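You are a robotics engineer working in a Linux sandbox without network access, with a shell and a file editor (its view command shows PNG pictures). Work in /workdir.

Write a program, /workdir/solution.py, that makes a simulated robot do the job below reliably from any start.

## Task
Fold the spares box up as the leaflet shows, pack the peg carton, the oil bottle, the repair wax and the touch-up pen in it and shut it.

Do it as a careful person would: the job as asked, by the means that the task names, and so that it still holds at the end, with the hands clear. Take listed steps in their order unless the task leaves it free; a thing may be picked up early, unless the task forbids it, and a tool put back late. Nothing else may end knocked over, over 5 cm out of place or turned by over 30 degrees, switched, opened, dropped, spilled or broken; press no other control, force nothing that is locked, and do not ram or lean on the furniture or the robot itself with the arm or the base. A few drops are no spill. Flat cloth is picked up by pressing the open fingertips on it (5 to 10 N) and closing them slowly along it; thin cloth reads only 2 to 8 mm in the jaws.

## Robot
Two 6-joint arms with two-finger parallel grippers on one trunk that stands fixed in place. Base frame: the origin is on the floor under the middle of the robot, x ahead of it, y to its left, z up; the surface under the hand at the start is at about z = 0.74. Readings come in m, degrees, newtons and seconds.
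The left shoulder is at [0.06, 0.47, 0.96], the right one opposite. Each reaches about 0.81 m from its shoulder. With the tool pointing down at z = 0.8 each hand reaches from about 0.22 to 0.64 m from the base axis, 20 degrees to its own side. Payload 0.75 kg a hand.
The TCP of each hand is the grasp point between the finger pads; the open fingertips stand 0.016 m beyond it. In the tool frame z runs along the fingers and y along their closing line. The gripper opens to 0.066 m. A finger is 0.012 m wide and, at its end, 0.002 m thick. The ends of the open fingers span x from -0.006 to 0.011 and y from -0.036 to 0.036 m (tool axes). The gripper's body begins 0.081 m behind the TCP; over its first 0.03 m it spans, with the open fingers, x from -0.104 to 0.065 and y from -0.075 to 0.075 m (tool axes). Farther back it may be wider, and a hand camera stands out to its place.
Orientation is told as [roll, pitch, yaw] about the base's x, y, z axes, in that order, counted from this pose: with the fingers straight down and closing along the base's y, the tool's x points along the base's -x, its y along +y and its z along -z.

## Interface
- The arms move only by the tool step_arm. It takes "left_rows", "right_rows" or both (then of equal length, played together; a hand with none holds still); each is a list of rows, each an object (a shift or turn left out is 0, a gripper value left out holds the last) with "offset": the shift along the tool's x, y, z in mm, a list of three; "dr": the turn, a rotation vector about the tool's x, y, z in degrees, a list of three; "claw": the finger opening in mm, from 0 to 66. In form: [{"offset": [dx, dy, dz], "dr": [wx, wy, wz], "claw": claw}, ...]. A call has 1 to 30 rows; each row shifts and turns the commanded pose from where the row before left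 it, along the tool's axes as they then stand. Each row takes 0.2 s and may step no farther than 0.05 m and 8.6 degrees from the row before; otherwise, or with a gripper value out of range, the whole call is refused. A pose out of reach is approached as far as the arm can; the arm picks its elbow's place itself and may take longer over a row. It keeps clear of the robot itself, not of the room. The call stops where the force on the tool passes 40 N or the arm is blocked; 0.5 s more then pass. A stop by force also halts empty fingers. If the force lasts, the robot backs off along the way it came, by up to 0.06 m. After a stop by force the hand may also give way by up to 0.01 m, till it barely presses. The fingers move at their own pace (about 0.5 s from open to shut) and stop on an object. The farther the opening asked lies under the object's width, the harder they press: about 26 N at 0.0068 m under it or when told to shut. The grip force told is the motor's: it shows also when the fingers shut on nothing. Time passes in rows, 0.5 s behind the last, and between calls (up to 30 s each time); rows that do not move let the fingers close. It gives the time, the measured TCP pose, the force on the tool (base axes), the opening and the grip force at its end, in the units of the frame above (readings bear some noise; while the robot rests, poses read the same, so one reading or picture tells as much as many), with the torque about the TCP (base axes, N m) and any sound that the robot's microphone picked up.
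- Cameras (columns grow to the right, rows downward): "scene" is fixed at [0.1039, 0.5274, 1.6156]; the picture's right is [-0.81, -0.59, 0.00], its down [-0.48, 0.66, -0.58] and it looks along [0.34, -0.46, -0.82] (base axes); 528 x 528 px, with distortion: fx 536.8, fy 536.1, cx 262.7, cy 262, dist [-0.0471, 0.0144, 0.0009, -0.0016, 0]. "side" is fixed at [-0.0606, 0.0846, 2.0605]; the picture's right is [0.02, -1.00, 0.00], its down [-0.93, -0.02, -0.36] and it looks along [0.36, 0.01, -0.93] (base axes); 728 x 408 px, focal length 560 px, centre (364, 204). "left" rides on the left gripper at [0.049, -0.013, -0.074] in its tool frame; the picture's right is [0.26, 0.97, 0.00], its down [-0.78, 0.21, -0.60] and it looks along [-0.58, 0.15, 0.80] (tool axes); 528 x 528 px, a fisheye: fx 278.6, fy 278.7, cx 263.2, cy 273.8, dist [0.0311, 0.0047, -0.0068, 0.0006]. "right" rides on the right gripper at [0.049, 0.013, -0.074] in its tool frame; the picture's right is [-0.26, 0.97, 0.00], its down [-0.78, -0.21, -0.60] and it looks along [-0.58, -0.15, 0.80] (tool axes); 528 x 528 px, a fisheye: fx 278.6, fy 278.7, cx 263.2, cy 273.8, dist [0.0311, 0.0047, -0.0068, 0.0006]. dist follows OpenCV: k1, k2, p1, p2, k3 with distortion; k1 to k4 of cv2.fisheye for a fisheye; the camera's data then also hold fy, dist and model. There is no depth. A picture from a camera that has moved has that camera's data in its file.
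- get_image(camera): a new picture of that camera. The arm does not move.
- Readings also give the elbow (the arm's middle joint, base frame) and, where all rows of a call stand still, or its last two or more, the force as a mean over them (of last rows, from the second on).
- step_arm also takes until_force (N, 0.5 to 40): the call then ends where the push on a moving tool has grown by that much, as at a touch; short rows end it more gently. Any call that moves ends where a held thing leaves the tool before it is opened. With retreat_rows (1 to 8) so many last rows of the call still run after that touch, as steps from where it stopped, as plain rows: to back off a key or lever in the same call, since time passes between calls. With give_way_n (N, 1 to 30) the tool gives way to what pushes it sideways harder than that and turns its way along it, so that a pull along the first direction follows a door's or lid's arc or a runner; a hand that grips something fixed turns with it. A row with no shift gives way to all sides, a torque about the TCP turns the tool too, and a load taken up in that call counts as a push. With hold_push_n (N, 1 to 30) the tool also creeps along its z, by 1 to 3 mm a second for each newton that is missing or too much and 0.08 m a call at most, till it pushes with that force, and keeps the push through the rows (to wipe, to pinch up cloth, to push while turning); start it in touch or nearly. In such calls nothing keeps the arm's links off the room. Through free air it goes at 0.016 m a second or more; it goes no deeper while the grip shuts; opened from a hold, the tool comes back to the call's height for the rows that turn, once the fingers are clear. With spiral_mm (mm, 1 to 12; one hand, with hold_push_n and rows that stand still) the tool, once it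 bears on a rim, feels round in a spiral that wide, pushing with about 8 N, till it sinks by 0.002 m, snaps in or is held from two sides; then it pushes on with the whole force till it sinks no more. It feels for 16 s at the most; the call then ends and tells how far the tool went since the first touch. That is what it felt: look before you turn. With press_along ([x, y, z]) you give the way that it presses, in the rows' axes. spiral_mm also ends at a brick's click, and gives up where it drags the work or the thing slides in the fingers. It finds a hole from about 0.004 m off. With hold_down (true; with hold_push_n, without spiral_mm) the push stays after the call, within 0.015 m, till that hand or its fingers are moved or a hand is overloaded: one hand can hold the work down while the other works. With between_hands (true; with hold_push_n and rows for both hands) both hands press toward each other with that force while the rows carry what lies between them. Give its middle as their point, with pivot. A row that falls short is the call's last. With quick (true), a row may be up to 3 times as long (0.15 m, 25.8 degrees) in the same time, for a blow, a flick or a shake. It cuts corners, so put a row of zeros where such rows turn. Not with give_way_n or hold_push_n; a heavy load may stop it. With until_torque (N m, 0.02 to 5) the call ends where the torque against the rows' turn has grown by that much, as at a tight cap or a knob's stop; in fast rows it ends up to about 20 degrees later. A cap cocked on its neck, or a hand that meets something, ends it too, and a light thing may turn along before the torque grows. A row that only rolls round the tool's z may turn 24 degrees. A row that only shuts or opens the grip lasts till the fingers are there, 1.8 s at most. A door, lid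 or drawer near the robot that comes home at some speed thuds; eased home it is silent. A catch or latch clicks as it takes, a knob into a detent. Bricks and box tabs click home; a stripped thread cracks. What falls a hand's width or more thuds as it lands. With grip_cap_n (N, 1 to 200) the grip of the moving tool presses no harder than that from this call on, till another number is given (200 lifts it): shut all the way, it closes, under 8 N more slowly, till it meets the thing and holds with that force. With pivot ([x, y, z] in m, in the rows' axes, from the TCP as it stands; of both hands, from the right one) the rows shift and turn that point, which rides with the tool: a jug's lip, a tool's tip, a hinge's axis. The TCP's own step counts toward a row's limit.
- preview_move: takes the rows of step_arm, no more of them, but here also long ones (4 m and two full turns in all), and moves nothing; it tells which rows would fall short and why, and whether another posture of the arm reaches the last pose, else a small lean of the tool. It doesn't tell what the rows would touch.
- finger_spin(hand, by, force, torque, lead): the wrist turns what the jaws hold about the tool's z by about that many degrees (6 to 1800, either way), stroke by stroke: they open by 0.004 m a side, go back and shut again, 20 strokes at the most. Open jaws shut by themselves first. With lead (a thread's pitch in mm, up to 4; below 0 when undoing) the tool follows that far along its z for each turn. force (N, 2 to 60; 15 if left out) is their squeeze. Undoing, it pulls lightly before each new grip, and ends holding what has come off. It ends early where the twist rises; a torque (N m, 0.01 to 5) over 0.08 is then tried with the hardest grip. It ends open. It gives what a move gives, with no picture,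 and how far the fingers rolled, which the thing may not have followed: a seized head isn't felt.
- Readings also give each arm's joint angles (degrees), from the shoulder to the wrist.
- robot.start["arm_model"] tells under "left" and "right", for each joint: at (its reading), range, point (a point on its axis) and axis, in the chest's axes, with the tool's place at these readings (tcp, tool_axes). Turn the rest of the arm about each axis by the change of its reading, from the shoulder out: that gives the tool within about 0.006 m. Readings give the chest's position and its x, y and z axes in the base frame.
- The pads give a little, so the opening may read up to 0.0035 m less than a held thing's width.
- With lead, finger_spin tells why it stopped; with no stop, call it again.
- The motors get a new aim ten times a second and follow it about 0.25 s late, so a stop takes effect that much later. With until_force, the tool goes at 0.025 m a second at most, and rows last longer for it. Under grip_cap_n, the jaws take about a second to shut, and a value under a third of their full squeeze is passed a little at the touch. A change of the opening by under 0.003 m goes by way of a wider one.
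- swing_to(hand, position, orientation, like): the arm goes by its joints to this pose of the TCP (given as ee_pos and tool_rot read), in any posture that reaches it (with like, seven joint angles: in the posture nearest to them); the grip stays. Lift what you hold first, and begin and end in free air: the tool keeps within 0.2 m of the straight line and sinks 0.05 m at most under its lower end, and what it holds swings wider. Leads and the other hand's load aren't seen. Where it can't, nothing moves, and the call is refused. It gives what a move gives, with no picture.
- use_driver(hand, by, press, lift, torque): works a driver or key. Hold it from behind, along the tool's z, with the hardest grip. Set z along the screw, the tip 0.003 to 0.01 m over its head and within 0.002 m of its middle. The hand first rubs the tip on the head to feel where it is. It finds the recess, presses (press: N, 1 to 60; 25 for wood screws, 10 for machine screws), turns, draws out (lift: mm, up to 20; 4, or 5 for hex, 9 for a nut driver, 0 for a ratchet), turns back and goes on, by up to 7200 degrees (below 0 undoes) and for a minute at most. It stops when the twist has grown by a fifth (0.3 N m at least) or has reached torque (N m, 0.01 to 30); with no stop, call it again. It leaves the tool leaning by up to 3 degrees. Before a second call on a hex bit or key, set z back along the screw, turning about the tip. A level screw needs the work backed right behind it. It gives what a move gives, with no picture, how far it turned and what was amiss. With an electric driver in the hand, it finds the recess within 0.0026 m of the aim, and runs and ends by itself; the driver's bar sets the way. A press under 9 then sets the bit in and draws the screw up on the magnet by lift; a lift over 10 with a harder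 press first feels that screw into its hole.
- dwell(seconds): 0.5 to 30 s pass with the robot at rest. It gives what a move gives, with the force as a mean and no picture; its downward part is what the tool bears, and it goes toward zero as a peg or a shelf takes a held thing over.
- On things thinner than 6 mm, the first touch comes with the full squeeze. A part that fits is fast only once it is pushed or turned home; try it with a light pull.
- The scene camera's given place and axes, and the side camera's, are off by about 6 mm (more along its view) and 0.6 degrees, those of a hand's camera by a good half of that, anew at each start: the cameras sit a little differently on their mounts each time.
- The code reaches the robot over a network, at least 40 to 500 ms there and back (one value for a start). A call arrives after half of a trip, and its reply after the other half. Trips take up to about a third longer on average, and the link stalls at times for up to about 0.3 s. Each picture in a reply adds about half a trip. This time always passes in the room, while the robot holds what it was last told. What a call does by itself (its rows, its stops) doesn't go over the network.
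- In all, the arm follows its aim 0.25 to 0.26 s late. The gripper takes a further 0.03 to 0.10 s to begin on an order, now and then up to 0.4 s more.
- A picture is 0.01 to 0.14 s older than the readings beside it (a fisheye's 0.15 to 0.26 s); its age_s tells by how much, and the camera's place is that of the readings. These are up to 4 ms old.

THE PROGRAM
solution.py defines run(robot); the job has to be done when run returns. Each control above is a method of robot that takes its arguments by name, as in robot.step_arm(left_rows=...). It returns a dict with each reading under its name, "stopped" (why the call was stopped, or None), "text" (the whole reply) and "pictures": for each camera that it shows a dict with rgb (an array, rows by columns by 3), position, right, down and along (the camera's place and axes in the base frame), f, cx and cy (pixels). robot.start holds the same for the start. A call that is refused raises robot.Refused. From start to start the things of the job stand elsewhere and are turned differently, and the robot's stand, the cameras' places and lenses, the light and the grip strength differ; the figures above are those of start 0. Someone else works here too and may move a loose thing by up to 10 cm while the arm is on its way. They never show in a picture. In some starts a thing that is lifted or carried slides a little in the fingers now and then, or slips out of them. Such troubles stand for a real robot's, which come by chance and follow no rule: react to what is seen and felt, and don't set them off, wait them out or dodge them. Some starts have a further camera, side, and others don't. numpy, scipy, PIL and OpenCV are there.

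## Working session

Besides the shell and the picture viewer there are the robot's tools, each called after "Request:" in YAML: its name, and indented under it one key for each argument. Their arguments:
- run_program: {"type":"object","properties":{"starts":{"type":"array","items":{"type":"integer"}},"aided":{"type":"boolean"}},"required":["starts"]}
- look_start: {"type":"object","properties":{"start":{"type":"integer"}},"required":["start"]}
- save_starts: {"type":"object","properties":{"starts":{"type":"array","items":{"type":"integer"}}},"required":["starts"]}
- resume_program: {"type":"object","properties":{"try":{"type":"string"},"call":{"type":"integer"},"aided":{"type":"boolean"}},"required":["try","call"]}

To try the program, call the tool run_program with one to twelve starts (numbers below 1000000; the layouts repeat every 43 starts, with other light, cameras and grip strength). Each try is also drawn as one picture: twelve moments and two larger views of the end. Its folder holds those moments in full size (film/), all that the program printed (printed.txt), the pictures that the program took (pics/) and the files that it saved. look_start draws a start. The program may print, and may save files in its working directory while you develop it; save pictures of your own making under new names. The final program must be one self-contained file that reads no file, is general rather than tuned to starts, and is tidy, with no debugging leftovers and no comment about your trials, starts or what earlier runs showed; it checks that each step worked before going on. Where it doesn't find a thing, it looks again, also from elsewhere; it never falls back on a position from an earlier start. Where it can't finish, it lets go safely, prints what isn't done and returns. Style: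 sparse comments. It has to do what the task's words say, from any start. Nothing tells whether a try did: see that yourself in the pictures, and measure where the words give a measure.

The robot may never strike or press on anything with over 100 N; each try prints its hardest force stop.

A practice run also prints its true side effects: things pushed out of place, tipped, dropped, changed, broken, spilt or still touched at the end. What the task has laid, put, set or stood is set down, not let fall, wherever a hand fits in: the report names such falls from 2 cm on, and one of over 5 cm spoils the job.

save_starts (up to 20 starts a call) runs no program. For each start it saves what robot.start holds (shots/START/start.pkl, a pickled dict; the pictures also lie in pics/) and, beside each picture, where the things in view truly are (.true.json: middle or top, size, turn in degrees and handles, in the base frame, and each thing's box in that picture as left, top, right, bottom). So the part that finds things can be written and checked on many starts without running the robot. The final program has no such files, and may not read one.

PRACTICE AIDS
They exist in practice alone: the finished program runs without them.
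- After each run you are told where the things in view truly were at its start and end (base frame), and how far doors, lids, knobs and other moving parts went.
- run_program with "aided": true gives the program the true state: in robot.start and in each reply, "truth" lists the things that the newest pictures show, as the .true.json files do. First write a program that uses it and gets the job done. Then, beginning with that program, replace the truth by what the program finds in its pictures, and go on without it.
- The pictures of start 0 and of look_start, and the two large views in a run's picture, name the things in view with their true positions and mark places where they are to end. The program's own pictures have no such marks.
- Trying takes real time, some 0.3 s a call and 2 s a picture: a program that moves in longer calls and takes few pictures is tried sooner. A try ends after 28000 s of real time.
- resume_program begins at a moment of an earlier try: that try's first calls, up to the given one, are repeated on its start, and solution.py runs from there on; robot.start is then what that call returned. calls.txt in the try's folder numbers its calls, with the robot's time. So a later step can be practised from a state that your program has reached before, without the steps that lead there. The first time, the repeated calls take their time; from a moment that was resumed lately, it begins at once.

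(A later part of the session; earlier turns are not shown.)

Request:
run_program:
  starts: [93,94,95,96,97,98,99,100]

```text
start 93: the program ran to its end; ended at 1330 s after 688 calls; force stops 0; side effects: none; picture: runs/069_start93/film.png
truly, at the start (base frame, m): spares box middle [0.333, -0.144, 0.741], turned -166.0 degrees; peg carton middle [0.471, 0.119, 0.753], turned 150.0 degrees; spares box inside top [0.333, -0.146, 0.743], turned -166.0 degrees; oil bottle middle [0.375, 0.157, 0.753], turned 98.0 degrees; repair wax middle [0.29, 0.121, 0.751], turned -105.0 degrees; touch-up pen middle [0.557, 0.116, 0.748], turned -76.0 degrees; screw-in leg middle [0.35, 0.275, 0.789], turned -90.0 degrees; screw-in leg middle [0.26, 0.275, 0.789], turned -90.0 degrees; screw-in leg middle [0.35, 0.362, 0.789], turned -90.0 degrees; screw-in leg middle [0.26, 0.362, 0.789], turned -90.0 degrees; spares box front wall middle [0.308, -0.046, 0.741], turned to -0.0 degrees (shut 90.0, open 0.0); spares box inner wall middle [0.295, 0.006, 0.741], turned to 0.0 degrees (shut 90.0, open 0.0); spares box back wall middle [0.358, -0.242, 0.741], turned to -0.0 degrees (shut 90.0, open 0.0); spares box right side middle [0.221, -0.172, 0.741], turned to 0.0 degrees (shut 90.0, open 0.0); spares box left side middle [0.445, -0.116, 0.741], turned to 0.0 degrees (shut 90.0, open 0.0); spares box wall top middle [0.301, -0.02, 0.741], turned to -0.0 degrees (shut 90.0, open 0.0)
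truly, at the end (base frame, m): spares box middle [0.395, -0.076, 0.741], turned -163.0 degrees; peg carton middle [0.396, -0.053, 0.756], turned -72.0 degrees; spares box inside top [0.395, -0.078, 0.743], turned -163.0 degrees; oil bottle middle [0.347, -0.09, 0.756], turned -72.0 degrees; repair wax middle [0.412, -0.118, 0.754], turned 35.0 degrees; touch-up pen middle [0.445, -0.06, 0.751], turned -72.0 degrees; spares box wall top middle [0.373, -0.006, 0.79], turned to 83.0 degrees (shut 90.0, open 0.0); spares box back wall middle [0.418, -0.15, 0.766], turned to 88.1 degrees (shut 90.0, open 0.0); spares box lid flap middle [0.375, -0.014, 0.771], turned to 88.3 degrees (shut 90.0, open 0.0); spares box front wall middle [0.372, -0.003, 0.766], turned to 89.4 degrees (shut 90.0, open 0.0); spares box inner wall middle [0.374, -0.01, 0.767], turned to 96.1 degrees (shut 90.0, open 0.0); spares box left back ear middle [0.477, -0.124, 0.765], turned to 95.8 degrees (shut 90.0, open 0.0); spares box lid middle [0.397, -0.083, 0.79], turned to 91.4 degrees (shut 90.0, open 0.0); screw-in leg middle [0.35, 0.275, 0.789], turned -90.0 degrees; spares box right lid wing middle [0.314, -0.105, 0.772], turned to 93.2 degrees (shut 90.0, open 0.0); screw-in leg middle [0.26, 0.275, 0.789], turned -90.0 degrees
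truly, parts that move: spares box front wall turns from 90 (shut) to 0 (open) degrees: -0 at the start, -0.1 to 90.5 on the way, 89.4 at the end; spares box inner wall turns from 90 (shut) to 0 (open) degrees: 0 at the start, 0 to 108.6 on the way, 96.1 at the end; spares box back wall turns from 90 (shut) to 0 (open) degrees: -0 at the start, -1.2 to 91 on the way, 88.1 at the end; spares box right side turns from 90 (shut) to 0 (open) degrees: 0 at the start, 0 to 142.3 on the way, 89.9 at the end; spares box left side turns from 90 (shut) to 0 (open) degrees: 0 at the start, 0 to 142.5 on the way, 90.2 at the end; spares box wall top turns from 90 (shut) to 0 (open) degrees: -0 at the start, -0.2 to 97.3 on the way, 83 at the end; spares box right back ear turns from 90 (shut) to 0 (open) degrees: 0 at the start, -17.4 to 172 on the way, 95.5 at the end; spares box lid turns from 90 (shut) to 0 (open) degrees: 0 at the start, -4.3 to 92.9 on the way, 91.4 at the end
The box is folded, packed and shut.

start 94: the program ran to its end; ended at 1385 s after 713 calls; force stops 0; side effects: none; picture: runs/069_start94/film.png
truly, at the start (base frame, m): spares box middle [0.438, -0.075, 0.741], turned 154.0 degrees; peg carton middle [0.307, 0.094, 0.753], turned 171.0 degrees; spares box inside top [0.437, -0.077, 0.743], turned 154.0 degrees; oil bottle middle [0.481, 0.217, 0.753], turned -36.0 degrees; repair wax middle [0.359, 0.215, 0.751], turned -85.0 degrees; touch-up pen middle [0.572, 0.211, 0.748], turned -91.0 degrees; screw-in leg middle [0.4, 0.325, 0.789], turned -90.0 degrees; screw-in leg middle [0.31, 0.325, 0.789], turned -90.0 degrees; screw-in leg middle [0.4, 0.412, 0.789], turned -90.0 degrees; spares box right back ear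 middle [0.291, -0.116, 0.741], turned to 0.0 degrees (shut 90.0, open 0.0); screw-in leg middle [0.31, 0.412, 0.789], turned -90.0 degrees; spares box right side middle [0.334, -0.025, 0.741], turned to 0.0 degrees (shut 90.0, open 0.0); orange locking pin middle [0.49, 0.365, 0.759], turned -90.0 degrees; spares box right lid wing middle [0.257, -0.209, 0.741], turned to 0.0 degrees (shut 90.0, open 0.0); spares box back wall middle [0.395, -0.166, 0.741], turned to -0.0 degrees (shut 90.0, open 0.0); orange locking pin middle [0.49, 0.415, 0.759], turned -90.0 degrees
truly, at the end (base frame, m): spares box middle [0.4, -0.086, 0.741], turned -166.0 degrees; peg carton middle [0.405, -0.067, 0.756], turned -75.0 degrees; spares box inside top [0.401, -0.087, 0.743], turned -166.0 degrees; oil bottle middle [0.352, -0.095, 0.756], turned 105.0 degrees; repair wax middle [0.419, -0.13, 0.754], turned 29.0 degrees; touch-up pen middle [0.453, -0.074, 0.751], turned -73.0 degrees; spares box wall top middle [0.382, -0.015, 0.79], turned to 84.9 degrees (shut 90.0, open 0.0); spares box back wall middle [0.419, -0.161, 0.766], turned to 88.0 degrees (shut 90.0, open 0.0); spares box front wall middle [0.382, -0.011, 0.766], turned to 89.4 degrees (shut 90.0, open 0.0); spares box inner wall middle [0.383, -0.018, 0.766], turned to 94.2 degrees (shut 90.0, open 0.0); spares box right back ear middle [0.355, -0.171, 0.766], turned to 93.2 degrees (shut 90.0, open 0.0); spares box left back ear middle [0.481, -0.139, 0.766], turned to 93.2 degrees (shut 90.0, open 0.0); spares box lid middle [0.402, -0.092, 0.787], turned to 94.4 degrees (shut 90.0, open 0.0); spares box right lid wing middle [0.318, -0.111, 0.768], turned to 92.2 degrees (shut 90.0, open 0.0); spares box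 right side middle [0.312, -0.108, 0.766], turned to 89.8 degrees (shut 90.0, open 0.0); spares box left lid wing middle [0.485, -0.069, 0.768], turned to 94.1 degrees (shut 90.0, open 0.0)
truly, parts that move: spares box right back ear turns from 90 (shut) to 0 (open) degrees: 0 at the start, -13.2 to 172 on the way, 93.2 at the end; spares box right side turns from 90 (shut) to 0 (open) degrees: 0 at the start, 0 to 140.6 on the way, 89.8 at the end; spares box right lid wing turns from 90 (shut) to 0 (open) degrees: 0 at the start, 0 to 159.2 on the way, 92.2 at the end; spares box back wall turns from 90 (shut) to 0 (open) degrees: -0 at the start, -1.2 to 91.1 on the way, 88 at the end; spares box lid turns from 90 (shut) to 0 (open) degrees: 0 at the start, -4.3 to 94.8 on the way, 94.4 at the end; spares box lid flap turns from 90 (shut) to 0 (open) degrees: 0 at the start, -11.3 to 138.3 on the way, 85.4 at the end; spares box left lid wing turns from 90 (shut) to 0 (open) degrees: 0 at the start, 0 to 163 on the way, 94.1 at the end; spares box left back ear turns from 90 (shut) to 0 (open) degrees: 0 at the start, -13.4 to 171.2 on the way, 93.2 at the end
fold_ear: the hands have no room side by side
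The box is folded, packed and shut.

start 95: the program ran to its end; ended at 1310 s after 719 calls; force stops 0; side effects: none; picture: runs/069_start95/film.png
truly, at the start (base frame, m): spares box middle [0.433, -0.134, 0.741], turned -162.0 degrees; peg carton middle [0.593, 0.231, 0.753], turned -137.0 degrees; spares box inside top [0.434, -0.136, 0.743], turned -162.0 degrees; oil bottle middle [0.59, 0.153, 0.753], turned 8.0 degrees; repair wax middle [0.497, 0.138, 0.751], turned 89.0 degrees; touch-up pen middle [0.554, 0.05, 0.748], turned 93.0 degrees; screw-in leg middle [0.36, 0.275, 0.789], turned -90.0 degrees; screw-in leg middle [0.45, 0.275, 0.789], turned -90.0 degrees; spares box inner wall middle [0.385, 0.013, 0.741], turned to 0.0 degrees (shut 90.0, open 0.0); spares box wall top middle [0.394, -0.012, 0.741], turned to -0.0 degrees (shut 90.0, open 0.0); screw-in leg middle [0.36, 0.362, 0.789], turned -90.0 degrees; spares box front wall middle [0.402, -0.038, 0.741], turned to -0.0 degrees (shut 90.0, open 0.0); spares box right side middle [0.324, -0.17, 0.741], turned to 0.0 degrees (shut 90.0, open 0.0); spares box right front ear middle [0.292, -0.072, 0.741], turned to -0.0 degrees (shut 90.0, open 0.0); screw-in leg middle [0.45, 0.362, 0.789], turned -90.0 degrees; spares box left front ear middle [0.512, -0.001, 0.741], turned to -0.0 degrees (shut 90.0, open 0.0)
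truly, at the end (base frame, m): spares box middle [0.383, -0.078, 0.741], turned -164.0 degrees; peg carton middle [0.386, -0.057, 0.756], turned 106.0 degrees; spares box inside top [0.384, -0.079, 0.743], turned -164.0 degrees; oil bottle middle [0.337, -0.092, 0.756], turned -73.0 degrees; repair wax middle [0.402, -0.118, 0.754], turned 149.0 degrees; touch-up pen middle [0.434, -0.059, 0.751], turned 105.0 degrees; spares box wall top middle [0.363, -0.007, 0.79], turned to 83.3 degrees (shut 90.0, open 0.0); spares box front wall middle [0.362, -0.004, 0.766], turned to 89.4 degrees (shut 90.0, open 0.0); spares box lid flap middle [0.365, -0.015, 0.77], turned to 87.6 degrees (shut 90.0, open 0.0); spares box back wall middle [0.405, -0.152, 0.766], turned to 87.8 degrees (shut 90.0, open 0.0); spares box inner wall middle [0.364, -0.011, 0.767], turned to 95.8 degrees (shut 90.0, open 0.0); spares box right back ear middle [0.341, -0.164, 0.766], turned to 93.5 degrees (shut 90.0, open 0.0); spares box left back ear middle [0.466, -0.128, 0.766], turned to 93.5 degrees (shut 90.0, open 0.0); spares box lid middle [0.385, -0.084, 0.79], turned to 92.1 degrees (shut 90.0, open 0.0); screw-in leg middle [0.36, 0.275, 0.789], turned -90.0 degrees; spares box right lid wing middle [0.302, -0.105, 0.771], turned to 93.6 degrees (shut 90.0, open 0.0)
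truly, parts that move: spares box inner wall turns from 90 (shut) to 0 (open) degrees: 0 at the start, 0 to 108.5 on the way, 95.8 at the end; spares box wall top turns from 90 (shut) to 0 (open) degrees: -0 at the start, -0.2 to 96.1 on the way, 83.3 at the end; spares box front wall turns from 90 (shut) to 0 (open) degrees: -0 at the start, -0.1 to 90.5 on the way, 89.4 at the end; spares box right side turns from 90 (shut) to 0 (open) degrees: 0 at the start, 0 to 145.6 on the way, 89.7 at the end; spares box right front ear turns from 90 (shut) to 0 (open) degrees: -0 at the start, -26.4 to 159.3 on the way, 89.6 at the end; spares box left front ear turns from 90 (shut) to 0 (open) degrees: -0 at the start, -14.4 to 136 on the way, 89.6 at the end; spares box right back ear turns from 90 (shut) to 0 (open) degrees: 0 at the start, -26.4 to 172 on the way, 93.5 at the end; spares box right lid wing turns from 90 (shut) to 0 (open) degrees: 0 at the start, 0 to 162.1 on the way, 93.6 at the end
fold_ear: the hands have no room side by side
The box is folded, packed and shut.

start 96: the program ran to its end; ended at 1556 s after 707 calls; force stops 0; side effects: none; picture: runs/069_start96/film.png
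truly, at the start (base frame, m): spares box middle [0.355, -0.189, 0.741], turned 160.0 degrees; peg carton middle [0.364, 0.092, 0.753], turned 90.0 degrees; spares box inside top [0.354, -0.19, 0.743], turned 160.0 degrees; oil bottle middle [0.531, 0.088, 0.753], turned 153.0 degrees; repair wax middle [0.234, 0.122, 0.751], turned 110.0 degrees; touch-up pen middle [0.442, 0.17, 0.748], turned -153.0 degrees; screw-in leg middle [0.35, 0.225, 0.789], turned -90.0 degrees; screw-in leg middle [0.35, 0.312, 0.789], turned -90.0 degrees; orange locking pin middle [0.44, 0.265, 0.759], turned -90.0 degrees; orange locking pin middle [0.49, 0.265, 0.759], turned -90.0 degrees; orange locking pin middle [0.44, 0.315, 0.759], turned -90.0 degrees; orange locking pin middle [0.49, 0.315, 0.759], turned -90.0 degrees; screw-in leg middle [0.26, 0.225, 0.789], turned -90.0 degrees; screw-in leg middle [0.26, 0.312, 0.789], turned -90.0 degrees; spares box right front ear middle [0.282, -0.053, 0.741], turned to -0.0 degrees (shut 90.0, open 0.0); spares box right side middle [0.246, -0.149, 0.741], turned to 0.0 degrees (shut 90.0, open 0.0)
truly, at the end (base frame, m): spares box middle [0.389, -0.056, 0.741], turned -164.0 degrees; peg carton middle [0.392, -0.038, 0.756], turned 106.0 degrees; spares box inside top [0.39, -0.058, 0.743], turned -164.0 degrees; oil bottle middle [0.342, -0.069, 0.756], turned 108.0 degrees; repair wax middle [0.406, -0.1, 0.754], turned -108.0 degrees; touch-up pen middle [0.438, -0.042, 0.751], turned -73.0 degrees; spares box wall top middle [0.369, 0.014, 0.79], turned to 83.4 degrees (shut 90.0, open 0.0); screw-in leg middle [0.35, 0.225, 0.789], turned -90.0 degrees; spares box front wall middle [0.368, 0.018, 0.766], turned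 to 89.4 degrees (shut 90.0, open 0.0); screw-in leg middle [0.26, 0.225, 0.789], turned -90.0 degrees; spares box inner wall middle [0.37, 0.011, 0.767], turned to 95.7 degrees (shut 90.0, open 0.0); spares box back wall middle [0.411, -0.131, 0.766], turned to 88.1 degrees (shut 90.0, open 0.0); spares box lid flap middle [0.371, 0.007, 0.766], turned to 86.3 degrees (shut 90.0, open 0.0); spares box right back ear middle [0.347, -0.142, 0.765], turned to 94.9 degrees (shut 90.0, open 0.0); spares box left back ear middle [0.471, -0.106, 0.765], turned to 96.0 degrees (shut 90.0, open 0.0); spares box lid middle [0.391, -0.063, 0.787], turned to 93.6 degrees (shut 90.0, open 0.0)
truly, parts that move: spares box right front ear turns from 90 (shut) to 0 (open) degrees: -0 at the start, -21.8 to 154.2 on the way, 89.6 at the end; spares box right side turns from 90 (shut) to 0 (open) degrees: 0 at the start, 0 to 143.9 on the way, 89.9 at the end; spares box back wall turns from 90 (shut) to 0 (open) degrees: -0 at the start, -1.2 to 91.1 on the way, 88.1 at the end; spares box left back ear turns from 90 (shut) to 0 (open) degrees: 0 at the start, -12.6 to 169.9 on the way, 96 at the end; spares box wall top turns from 90 (shut) to 0 (open) degrees: -0 at the start, -0.1 to 97.5 on the way, 83.4 at the end; spares box front wall turns from 90 (shut) to 0 (open) degrees: -0 at the start, -0.1 to 90.5 on the way, 89.4 at the end; spares box inner wall turns from 90 (shut) to 0 (open) degrees: -0 at the start, -0 to 108.5 on the way, 95.7 at the end; spares box left side turns from 90 (shut) to 0 (open) degrees: 0 at the start, 0 to 140.6 on the way, 91.1 at the end
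fold_ear: the hands have no room side by side
The box is folded, packed and shut.

start 97: the program ran to its end; ended at 1427 s after 736 calls; force stops 0; side effects: none; picture: runs/069_start97/film.png
truly, at the start (base frame, m): spares box middle [0.4, -0.062, 0.741], turned -161.0 degrees; peg carton middle [0.606, 0.251, 0.753], turned -112.0 degrees; spares box inside top [0.401, -0.063, 0.743], turned -161.0 degrees; oil bottle middle [0.509, 0.198, 0.753], turned -31.0 degrees; repair wax middle [0.386, 0.186, 0.751], turned -60.0 degrees; touch-up pen middle [0.589, 0.07, 0.748], turned 142.0 degrees; spares box back wall middle [0.433, -0.157, 0.741], turned to -0.0 degrees (shut 90.0, open 0.0); screw-in leg middle [0.4, 0.325, 0.789], turned -90.0 degrees; spares box right back ear middle [0.324, -0.194, 0.741], turned to 0.0 degrees (shut 90.0, open 0.0); spares box right side middle [0.291, -0.099, 0.741], turned to 0.0 degrees (shut 90.0, open 0.0); screw-in leg middle [0.4, 0.412, 0.789], turned -90.0 degrees; spares box lid middle [0.464, -0.247, 0.741], turned to 0.0 degrees (shut 90.0, open 0.0); screw-in leg middle [0.31, 0.325, 0.789], turned -90.0 degrees; spares box left back ear middle [0.542, -0.118, 0.741], turned to 0.0 degrees (shut 90.0, open 0.0); spares box right lid wing middle [0.366, -0.284, 0.741], turned to 0.0 degrees (shut 90.0, open 0.0); spares box left side middle [0.509, -0.024, 0.741], turned to 0.0 degrees (shut 90.0, open 0.0)
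truly, at the end (base frame, m): spares box middle [0.389, -0.083, 0.741], turned -162.0 degrees; peg carton middle [0.391, -0.061, 0.756], turned -71.0 degrees; spares box inside top [0.39, -0.084, 0.743], turned -162.0 degrees; oil bottle middle [0.343, -0.097, 0.756], turned -72.0 degrees; repair wax middle [0.408, -0.128, 0.754], turned 94.0 degrees; touch-up pen middle [0.438, -0.063, 0.751], turned 109.0 degrees; spares box wall top middle [0.366, -0.013, 0.79], turned to 80.6 degrees (shut 90.0, open 0.0); spares box back wall middle [0.414, -0.156, 0.766], turned to 87.9 degrees (shut 90.0, open 0.0); spares box front wall middle [0.365, -0.01, 0.766], turned to 89.5 degrees (shut 90.0, open 0.0); spares box inner wall middle [0.367, -0.017, 0.767], turned to 98.5 degrees (shut 90.0, open 0.0); spares box lid flap middle [0.369, -0.021, 0.767], turned to 86.5 degrees (shut 90.0, open 0.0); spares box right back ear middle [0.351, -0.171, 0.766], turned to 93.7 degrees (shut 90.0, open 0.0); spares box left back ear middle [0.473, -0.13, 0.765], turned to 94.4 degrees (shut 90.0, open 0.0); spares box lid middle [0.391, -0.089, 0.788], turned to 93.3 degrees (shut 90.0, open 0.0); spares box right lid wing middle [0.309, -0.114, 0.77], turned to 92.1 degrees (shut 90.0, open 0.0); spares box right side middle [0.302, -0.112, 0.766], turned to 89.8 degrees (shut 90.0, open 0.0)
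truly, parts that move: spares box back wall turns from 90 (shut) to 0 (open) degrees: -0 at the start, -1.9 to 91.4 on the way, 87.9 at the end; spares box right back ear turns from 90 (shut) to 0 (open) degrees: 0 at the start, -17 to 172 on the way, 93.7 at the end; spares box right side turns from 90 (shut) to 0 (open) degrees: 0 at the start, 0 to 142.1 on the way, 89.8 at the end; spares box lid turns from 90 (shut) to 0 (open) degrees: 0 at the start, -4.3 to 94.5 on the way, 93.3 at the end; spares box left back ear turns from 90 (shut) to 0 (open) degrees: 0 at the start, -16.9 to 166.4 on the way, 94.4 at the end; spares box right lid wing turns from 90 (shut) to 0 (open) degrees: 0 at the start, 0 to 158.8 on the way, 92.1 at the end; spares box left side turns from 90 (shut) to 0 (open) degrees: 0 at the start, 0 to 142.2 on the way, 90.8 at the end; spares box front wall turns from 90 (shut) to 0 (open) degrees: -0 at the start, -0.1 to 90.5 on the way, 89.5 at the end
The box is folded, packed and shut.

start 98: the program ran to its end; ended at 1119 s after 579 calls; force stops 1, the hardest at 40 N; side effects: none; picture: runs/069_start98/film.png
truly, at the start (base frame, m): spares box middle [0.37, -0.139, 0.741], turned -161.0 degrees; peg carton middle [0.444, 0.083, 0.753], turned -122.0 degrees; spares box inside top [0.37, -0.14, 0.743], turned -161.0 degrees; oil bottle middle [0.561, 0.191, 0.753], turned 31.0 degrees; repair wax middle [0.316, 0.145, 0.751], turned -102.0 degrees; touch-up pen middle [0.586, 0.049, 0.748], turned 70.0 degrees; screw-in leg middle [0.4, 0.225, 0.789], turned -90.0 degrees; screw-in leg middle [0.31, 0.225, 0.789], turned -90.0 degrees; screw-in leg middle [0.4, 0.312, 0.789], turned -90.0 degrees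; screw-in leg middle [0.31, 0.312, 0.789], turned -90.0 degrees; spares box right side middle [0.261, -0.177, 0.741], turned to 0.0 degrees (shut 90.0, open 0.0); spares box front wall middle [0.337, -0.044, 0.741], turned to -0.0 degrees (shut 90.0, open 0.0); spares box right front ear middle [0.227, -0.08, 0.741], turned to -0.0 degrees (shut 90.0, open 0.0); spares box wall top middle [0.328, -0.018, 0.741], turned to -0.0 degrees (shut 90.0, open 0.0); spares box back wall middle [0.403, -0.234, 0.741], turned to -0.0 degrees (shut 90.0, open 0.0); spares box right back ear middle [0.294, -0.271, 0.741], turned to 0.0 degrees (shut 90.0, open 0.0)
truly, at the end (base frame, m): spares box middle [0.372, -0.039, 0.756], turned -159.0 degrees; peg carton middle [0.444, 0.083, 0.753], turned -122.0 degrees; spares box inside top [0.373, -0.041, 0.757], turned -159.0 degrees; oil bottle middle [0.561, 0.191, 0.753], turned 31.0 degrees; repair wax middle [0.316, 0.145, 0.751], turned -102.0 degrees; touch-up pen middle [0.586, 0.049, 0.748], turned 70.0 degrees; spares box lid flap middle [0.466, -0.286, 0.835], turned to -1.3 degrees (shut 90.0, open 0.0); spares box wall top middle [0.349, 0.02, 0.817], turned to 85.5 degrees (shut 90.0, open 0.0); spares box right lid wing middle [0.352, -0.236, 0.813], turned to 83.7 degrees (shut 90.0, open 0.0); spares box lid middle [0.437, -0.21, 0.795], turned to -0.9 degrees (shut 90.0, open 0.0); spares box front wall middle [0.347, 0.027, 0.794], turned to 89.4 degrees (shut 90.0, open 0.0); spares box inner wall middle [0.349, 0.02, 0.793], turned to 93.6 degrees (shut 90.0, open 0.0); spares box left lid wing middle [0.515, -0.174, 0.813], turned to 94.6 degrees (shut 90.0, open 0.0); spares box left front ear middle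 [0.405, 0.046, 0.793], turned to 89.6 degrees (shut 90.0, open 0.0); spares box right front ear middle [0.289, 0.002, 0.794], turned to 89.6 degrees (shut 90.0, open 0.0); screw-in leg middle [0.31, 0.225, 0.789], turned -90.0 degrees
truly, parts that move: spares box right side turns from 90 (shut) to 0 (open) degrees: 0 at the start, 0 to 144.2 on the way, 89.3 at the end; spares box front wall turns from 90 (shut) to 0 (open) degrees: -0 at the start, -0.1 to 90.5 on the way, 89.4 at the end; spares box right front ear turns from 90 (shut) to 0 (open) degrees: -0 at the start, -22.6 to 153.2 on the way, 89.6 at the end; spares box wall top turns from 90 (shut) to 0 (open) degrees: -0 at the start, -0.1 to 97.1 on the way, 85.5 at the end; spares box back wall turns from 90 (shut) to 0 (open) degrees: -0 at the start, -1.3 to 40.1 on the way, 38 at the end; spares box right back ear turns from 90 (shut) to 0 (open) degrees: 0 at the start, -22.5 to 172 on the way, 99.4 at the end; spares box right lid wing turns from 90 (shut) to 0 (open) degrees: 0 at the start, 0 to 138.3 on the way, 83.7 at the end; spares box lid turns from 90 (shut) to 0 (open) degrees: 0 at the start, -4.3 to 12.2 on the way, -0.9 at the end
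fold_side: stopped in row 11 (right hand): the force on the tool passed its limit at 40 N (the readings are from after the stop); the commanded pose is now the measured one
Stopped: the box is not to be seen. Not done: fold lid, pack spares, shut lid

start 99: the program ran to its end; ended at 1421 s after 715 calls; force stops 0; side effects: none; picture: runs/069_start99/film.png
truly, at the start (base frame, m): spares box middle [0.34, -0.113, 0.741], turned 158.0 degrees; peg carton middle [0.347, 0.167, 0.753], turned -97.0 degrees; spares box inside top [0.339, -0.115, 0.743], turned 158.0 degrees; oil bottle middle [0.408, 0.178, 0.753], turned 89.0 degrees; repair wax middle [0.271, 0.127, 0.751], turned -66.0 degrees; touch-up pen middle [0.531, 0.157, 0.748], turned -16.0 degrees; spares box left side middle [0.447, -0.156, 0.741], turned to 0.0 degrees (shut 90.0, open 0.0); spares box front wall middle [0.377, -0.02, 0.741], turned to -0.0 degrees (shut 90.0, open 0.0); spares box left front ear middle [0.485, -0.061, 0.741], turned to -0.0 degrees (shut 90.0, open 0.0); screw-in leg middle [0.35, 0.275, 0.789], turned -90.0 degrees; spares box wall top middle [0.387, 0.006, 0.741], turned to -0.0 degrees (shut 90.0, open 0.0); spares box back wall middle [0.302, -0.207, 0.741], turned to -0.0 degrees (shut 90.0, open 0.0); spares box left back ear middle [0.41, -0.249, 0.741], turned to 0.0 degrees (shut 90.0, open 0.0); spares box inner wall middle [0.397, 0.031, 0.741], turned to 0.0 degrees (shut 90.0, open 0.0); screw-in leg middle [0.26, 0.275, 0.789], turned -90.0 degrees; spares box right side middle [0.232, -0.071, 0.741], turned to 0.0 degrees (shut 90.0, open 0.0)
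truly, at the end (base frame, m): spares box middle [0.393, -0.081, 0.741], turned -165.0 degrees; peg carton middle [0.395, -0.058, 0.756], turned 105.0 degrees; spares box inside top [0.393, -0.083, 0.743], turned -165.0 degrees; oil bottle middle [0.343, -0.087, 0.756], turned -74.0 degrees; repair wax middle [0.41, -0.123, 0.754], turned 24.0 degrees; touch-up pen middle [0.444, -0.066, 0.751], turned -73.0 degrees; spares box wall top middle [0.373, -0.01, 0.79], turned to 84.1 degrees (shut 90.0, open 0.0); spares box back wall middle [0.413, -0.156, 0.766], turned to 88.2 degrees (shut 90.0, open 0.0); spares box front wall middle [0.373, -0.007, 0.766], turned to 89.4 degrees (shut 90.0, open 0.0); spares box inner wall middle [0.374, -0.014, 0.767], turned to 95.0 degrees (shut 90.0, open 0.0); spares box lid flap middle [0.376, -0.018, 0.765], turned to 86.3 degrees (shut 90.0, open 0.0); spares box right back ear middle [0.349, -0.166, 0.766], turned to 95.1 degrees (shut 90.0, open 0.0); spares box left back ear middle [0.474, -0.133, 0.766], turned to 95.0 degrees (shut 90.0, open 0.0); spares box lid middle [0.394, -0.087, 0.787], turned to 93.6 degrees (shut 90.0, open 0.0); screw-in leg middle [0.35, 0.275, 0.789], turned -90.0 degrees; spares box right lid wing middle [0.311, -0.108, 0.769], turned to 94.0 degrees (shut 90.0, open 0.0)
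truly, parts that move: spares box left side turns from 90 (shut) to 0 (open) degrees: 0 at the start, 0 to 141.3 on the way, 89.9 at the end; spares box front wall turns from 90 (shut) to 0 (open) degrees: -0 at the start, -0.1 to 90.5 on the way, 89.4 at the end; spares box left front ear turns from 90 (shut) to 0 (open) degrees: -0 at the start, -14.1 to 135.9 on the way, 89.6 at the end; spares box wall top turns from 90 (shut) to 0 (open) degrees: -0 at the start, -0.2 to 96.8 on the way, 84.1 at the end; spares box back wall turns from 90 (shut) to 0 (open) degrees: -0 at the start, -1.2 to 91.1 on the way, 88.2 at the end; spares box left back ear turns from 90 (shut) to 0 (open) degrees: 0 at the start, -14.1 to 169.2 on the way, 95 at the end; spares box inner wall turns from 90 (shut) to 0 (open) degrees: 0 at the start, 0 to 108.2 on the way, 95 at the end; spares box right side turns from 90 (shut) to 0 (open) degrees: 0 at the start, 0 to 143.7 on the way, 89.9 at the end
fold_ear: the hands have no room side by side
The box is folded, packed and shut.

start 100: the program ran to its end; ended at 703 s after 389 calls; force stops 3, the hardest at 40 N; side effects: none; picture: runs/069_start100/film.png
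truly, at the start (base frame, m): spares box middle [0.306, -0.127, 0.741], turned -174.0 degrees; peg carton middle [0.26, 0.096, 0.753], turned 6.0 degrees; spares box inside top [0.307, -0.129, 0.743], turned -174.0 degrees; oil bottle middle [0.363, 0.17, 0.753], turned -93.0 degrees; repair wax middle [0.27, 0.174, 0.751], turned -21.0 degrees; touch-up pen middle [0.48, 0.105, 0.748], turned 161.0 degrees; screw-in leg middle [0.35, 0.275, 0.789], turned -90.0 degrees; screw-in leg middle [0.26, 0.275, 0.789], turned -90.0 degrees; screw-in leg middle [0.35, 0.362, 0.789], turned -90.0 degrees; screw-in leg middle [0.26, 0.362, 0.789], turned -90.0 degrees; orange locking pin middle [0.44, 0.315, 0.759], turned -90.0 degrees; orange locking pin middle [0.49, 0.315, 0.759], turned -90.0 degrees; orange locking pin middle [0.44, 0.365, 0.759], turned -90.0 degrees; spares box back wall middle [0.317, -0.228, 0.741], turned to -0.0 degrees (shut 90.0, open 0.0); orange locking pin middle [0.49, 0.365, 0.759], turned -90.0 degrees; spares box left side middle [0.421, -0.115, 0.741], turned to 0.0 degrees (shut 90.0, open 0.0)
truly, at the end (base frame, m): spares box middle [0.383, -0.144, 0.741], turned 170.0 degrees; peg carton middle [0.26, 0.096, 0.753], turned 6.0 degrees; spares box inside top [0.382, -0.145, 0.743], turned 170.0 degrees; oil bottle middle [0.363, 0.17, 0.753], turned -93.0 degrees; repair wax middle [0.27, 0.174, 0.751], turned -21.0 degrees; touch-up pen middle [0.48, 0.105, 0.748], turned 161.0 degrees; spares box inner wall middle [0.397, -0.06, 0.793], turned to 53.0 degrees (shut 90.0, open 0.0); spares box wall top middle [0.401, -0.038, 0.781], turned to 55.9 degrees (shut 90.0, open 0.0); spares box front wall middle [0.399, -0.052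, 0.76], turned to 48.6 degrees (shut 90.0, open 0.0); spares box right back ear middle [0.304, -0.209, 0.767], turned to 79.7 degrees (shut 90.0, open 0.0); spares box right front ear middle [0.333, -0.061, 0.767], turned to 90.5 degrees (shut 90.0, open 0.0); spares box left front ear middle [0.459, -0.079, 0.768], turned to 83.1 degrees (shut 90.0, open 0.0); spares box lid middle [0.349, -0.337, 0.742], turned to -0.1 degrees (shut 90.0, open 0.0); spares box left back ear middle [0.435, -0.233, 0.767], turned to 77.3 degrees (shut 90.0, open 0.0); spares box back wall middle [0.365, -0.243, 0.742], turned to 0.0 degrees (shut 90.0, open 0.0); spares box right lid wing middle [0.244, -0.322, 0.742], turned to 1.0 degrees (shut 90.0, open 0.0)
truly, parts that move: spares box back wall turns from 90 (shut) to 0 (open) degrees: -0 at the start, -1.2 to 8.1 on the way, 0 at the end; spares box left side turns from 90 (shut) to 0 (open) degrees: 0 at the start, 0 to 143.4 on the way, 85.5 at the end; spares box lid turns from 90 (shut) to 0 (open) degrees: 0 at the start, -0.1 to 0.1 on the way, -0.1 at the end; spares box left back ear turns from 90 (shut) to 0 (open) degrees: 0 at the start, -20.3 to 135.1 on the way, 77.3 at the end; spares box left lid wing turns from 90 (shut) to 0 (open) degrees: 0 at the start, 0 to 1.4 on the way, 1.1 at the end; spares box right back ear turns from 90 (shut) to 0 (open) degrees: 0 at the start, -23.9 to 140.4 on the way, 79.7 at the end; spares box left front ear turns from 90 (shut) to 0 (open) degrees: -0 at the start, -20.3 to 138.4 on the way, 83.1 at the end; spares box front wall turns from 90 (shut) to 0 (open) degrees: -0 at the start, -0.1 to 89.2 on the way, 48.6 at the end
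roll_front: stopped in row 2 (left hand): the force on the tool passed its limit at 40 N (the readings are from after the stop); the commanded pose is now the measured one
roll_front: stopped in row 28 (left hand): the force on the tool passed its limit at 40 N (the readings are from after the stop); the commanded pose is now the measured one
roll_front: stopped in row 28 (left hand): the force on the tool passed its limit at 40 N (the readings are from after the stop); the commanded pose is now the measured one
Stopped: the tabs did not click home. Not done: fold front, fold back, fold lid, pack spares, shut lid
```

View /workdir/runs/069_start98/film.png

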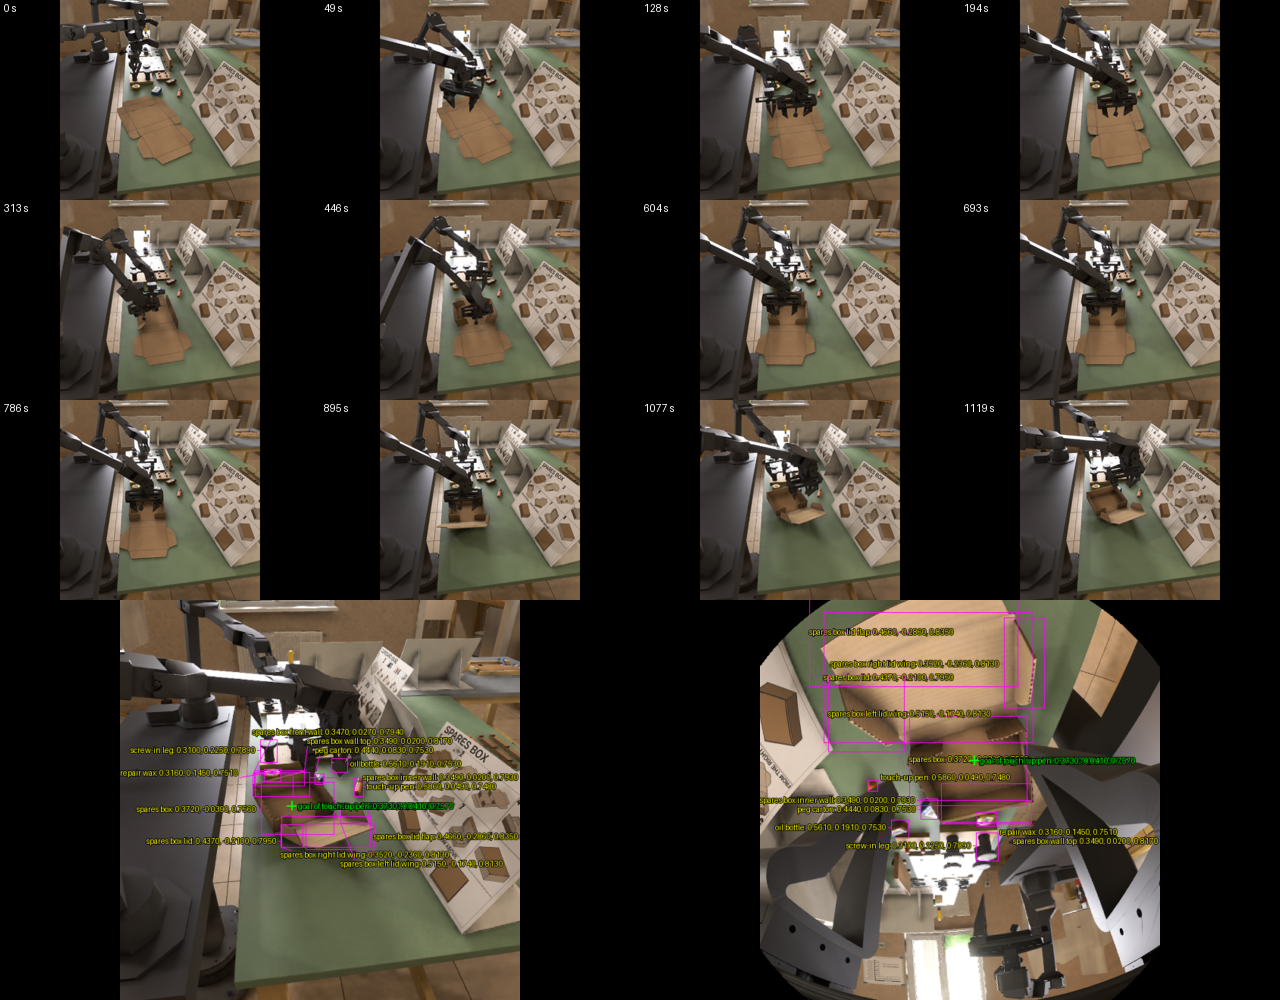

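View /workdir/runs/069_start100/film.png

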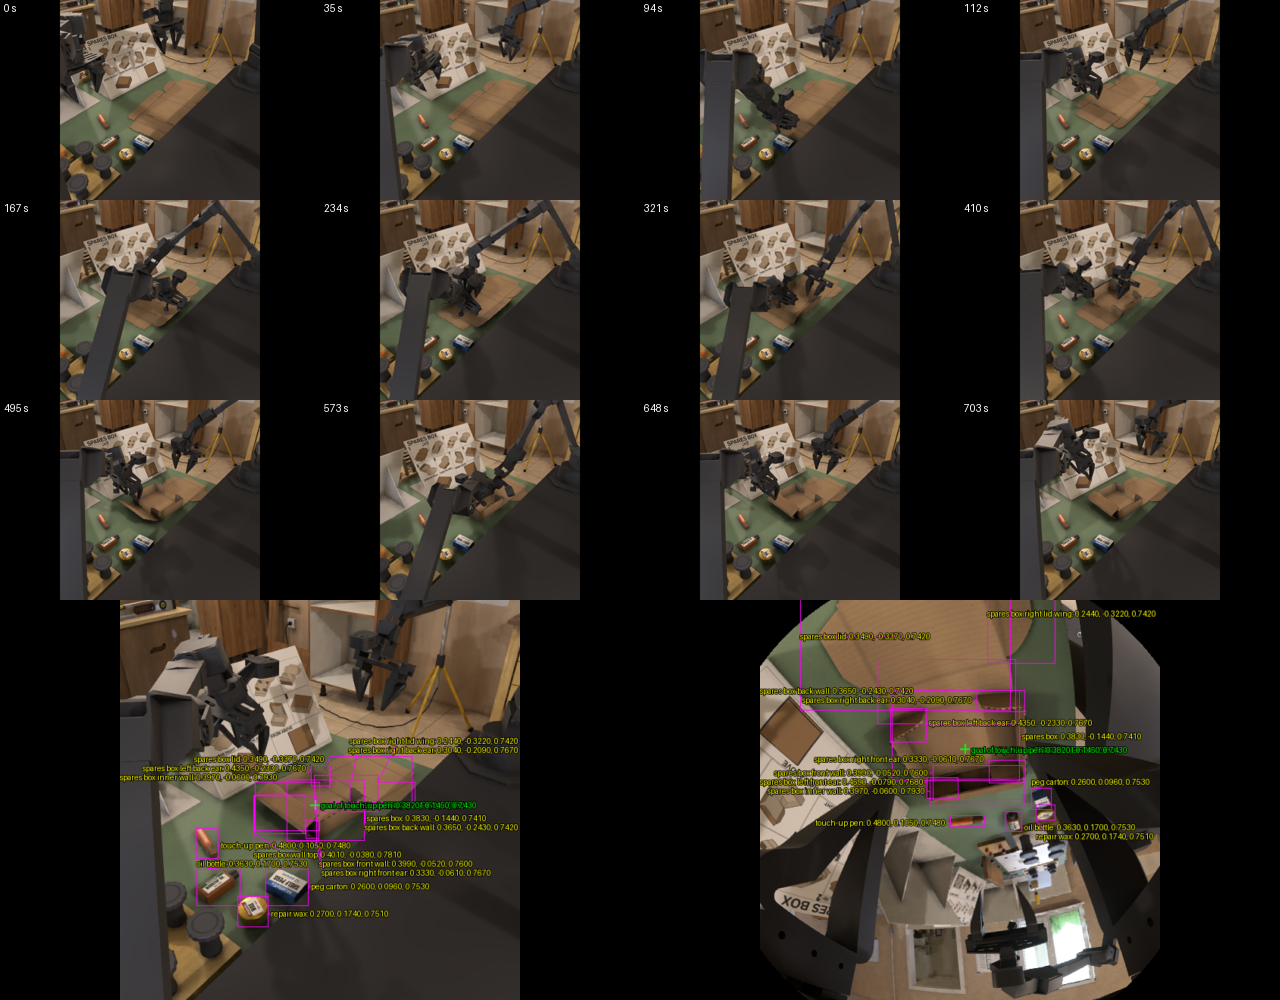

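```bash
cd /workdir; wc -l src/*
```

```text
   68 src/a_base.py
  149 src/b_box.py
  155 src/c_arm.py
  183 src/d_rig.py
  162 src/e_picture.py
  251 src/f_eyes.py
  129 src/g_hands.py
  341 src/h_steps.py
  182 src/i_pack.py
  207 src/j_job.py
 1827 total
```

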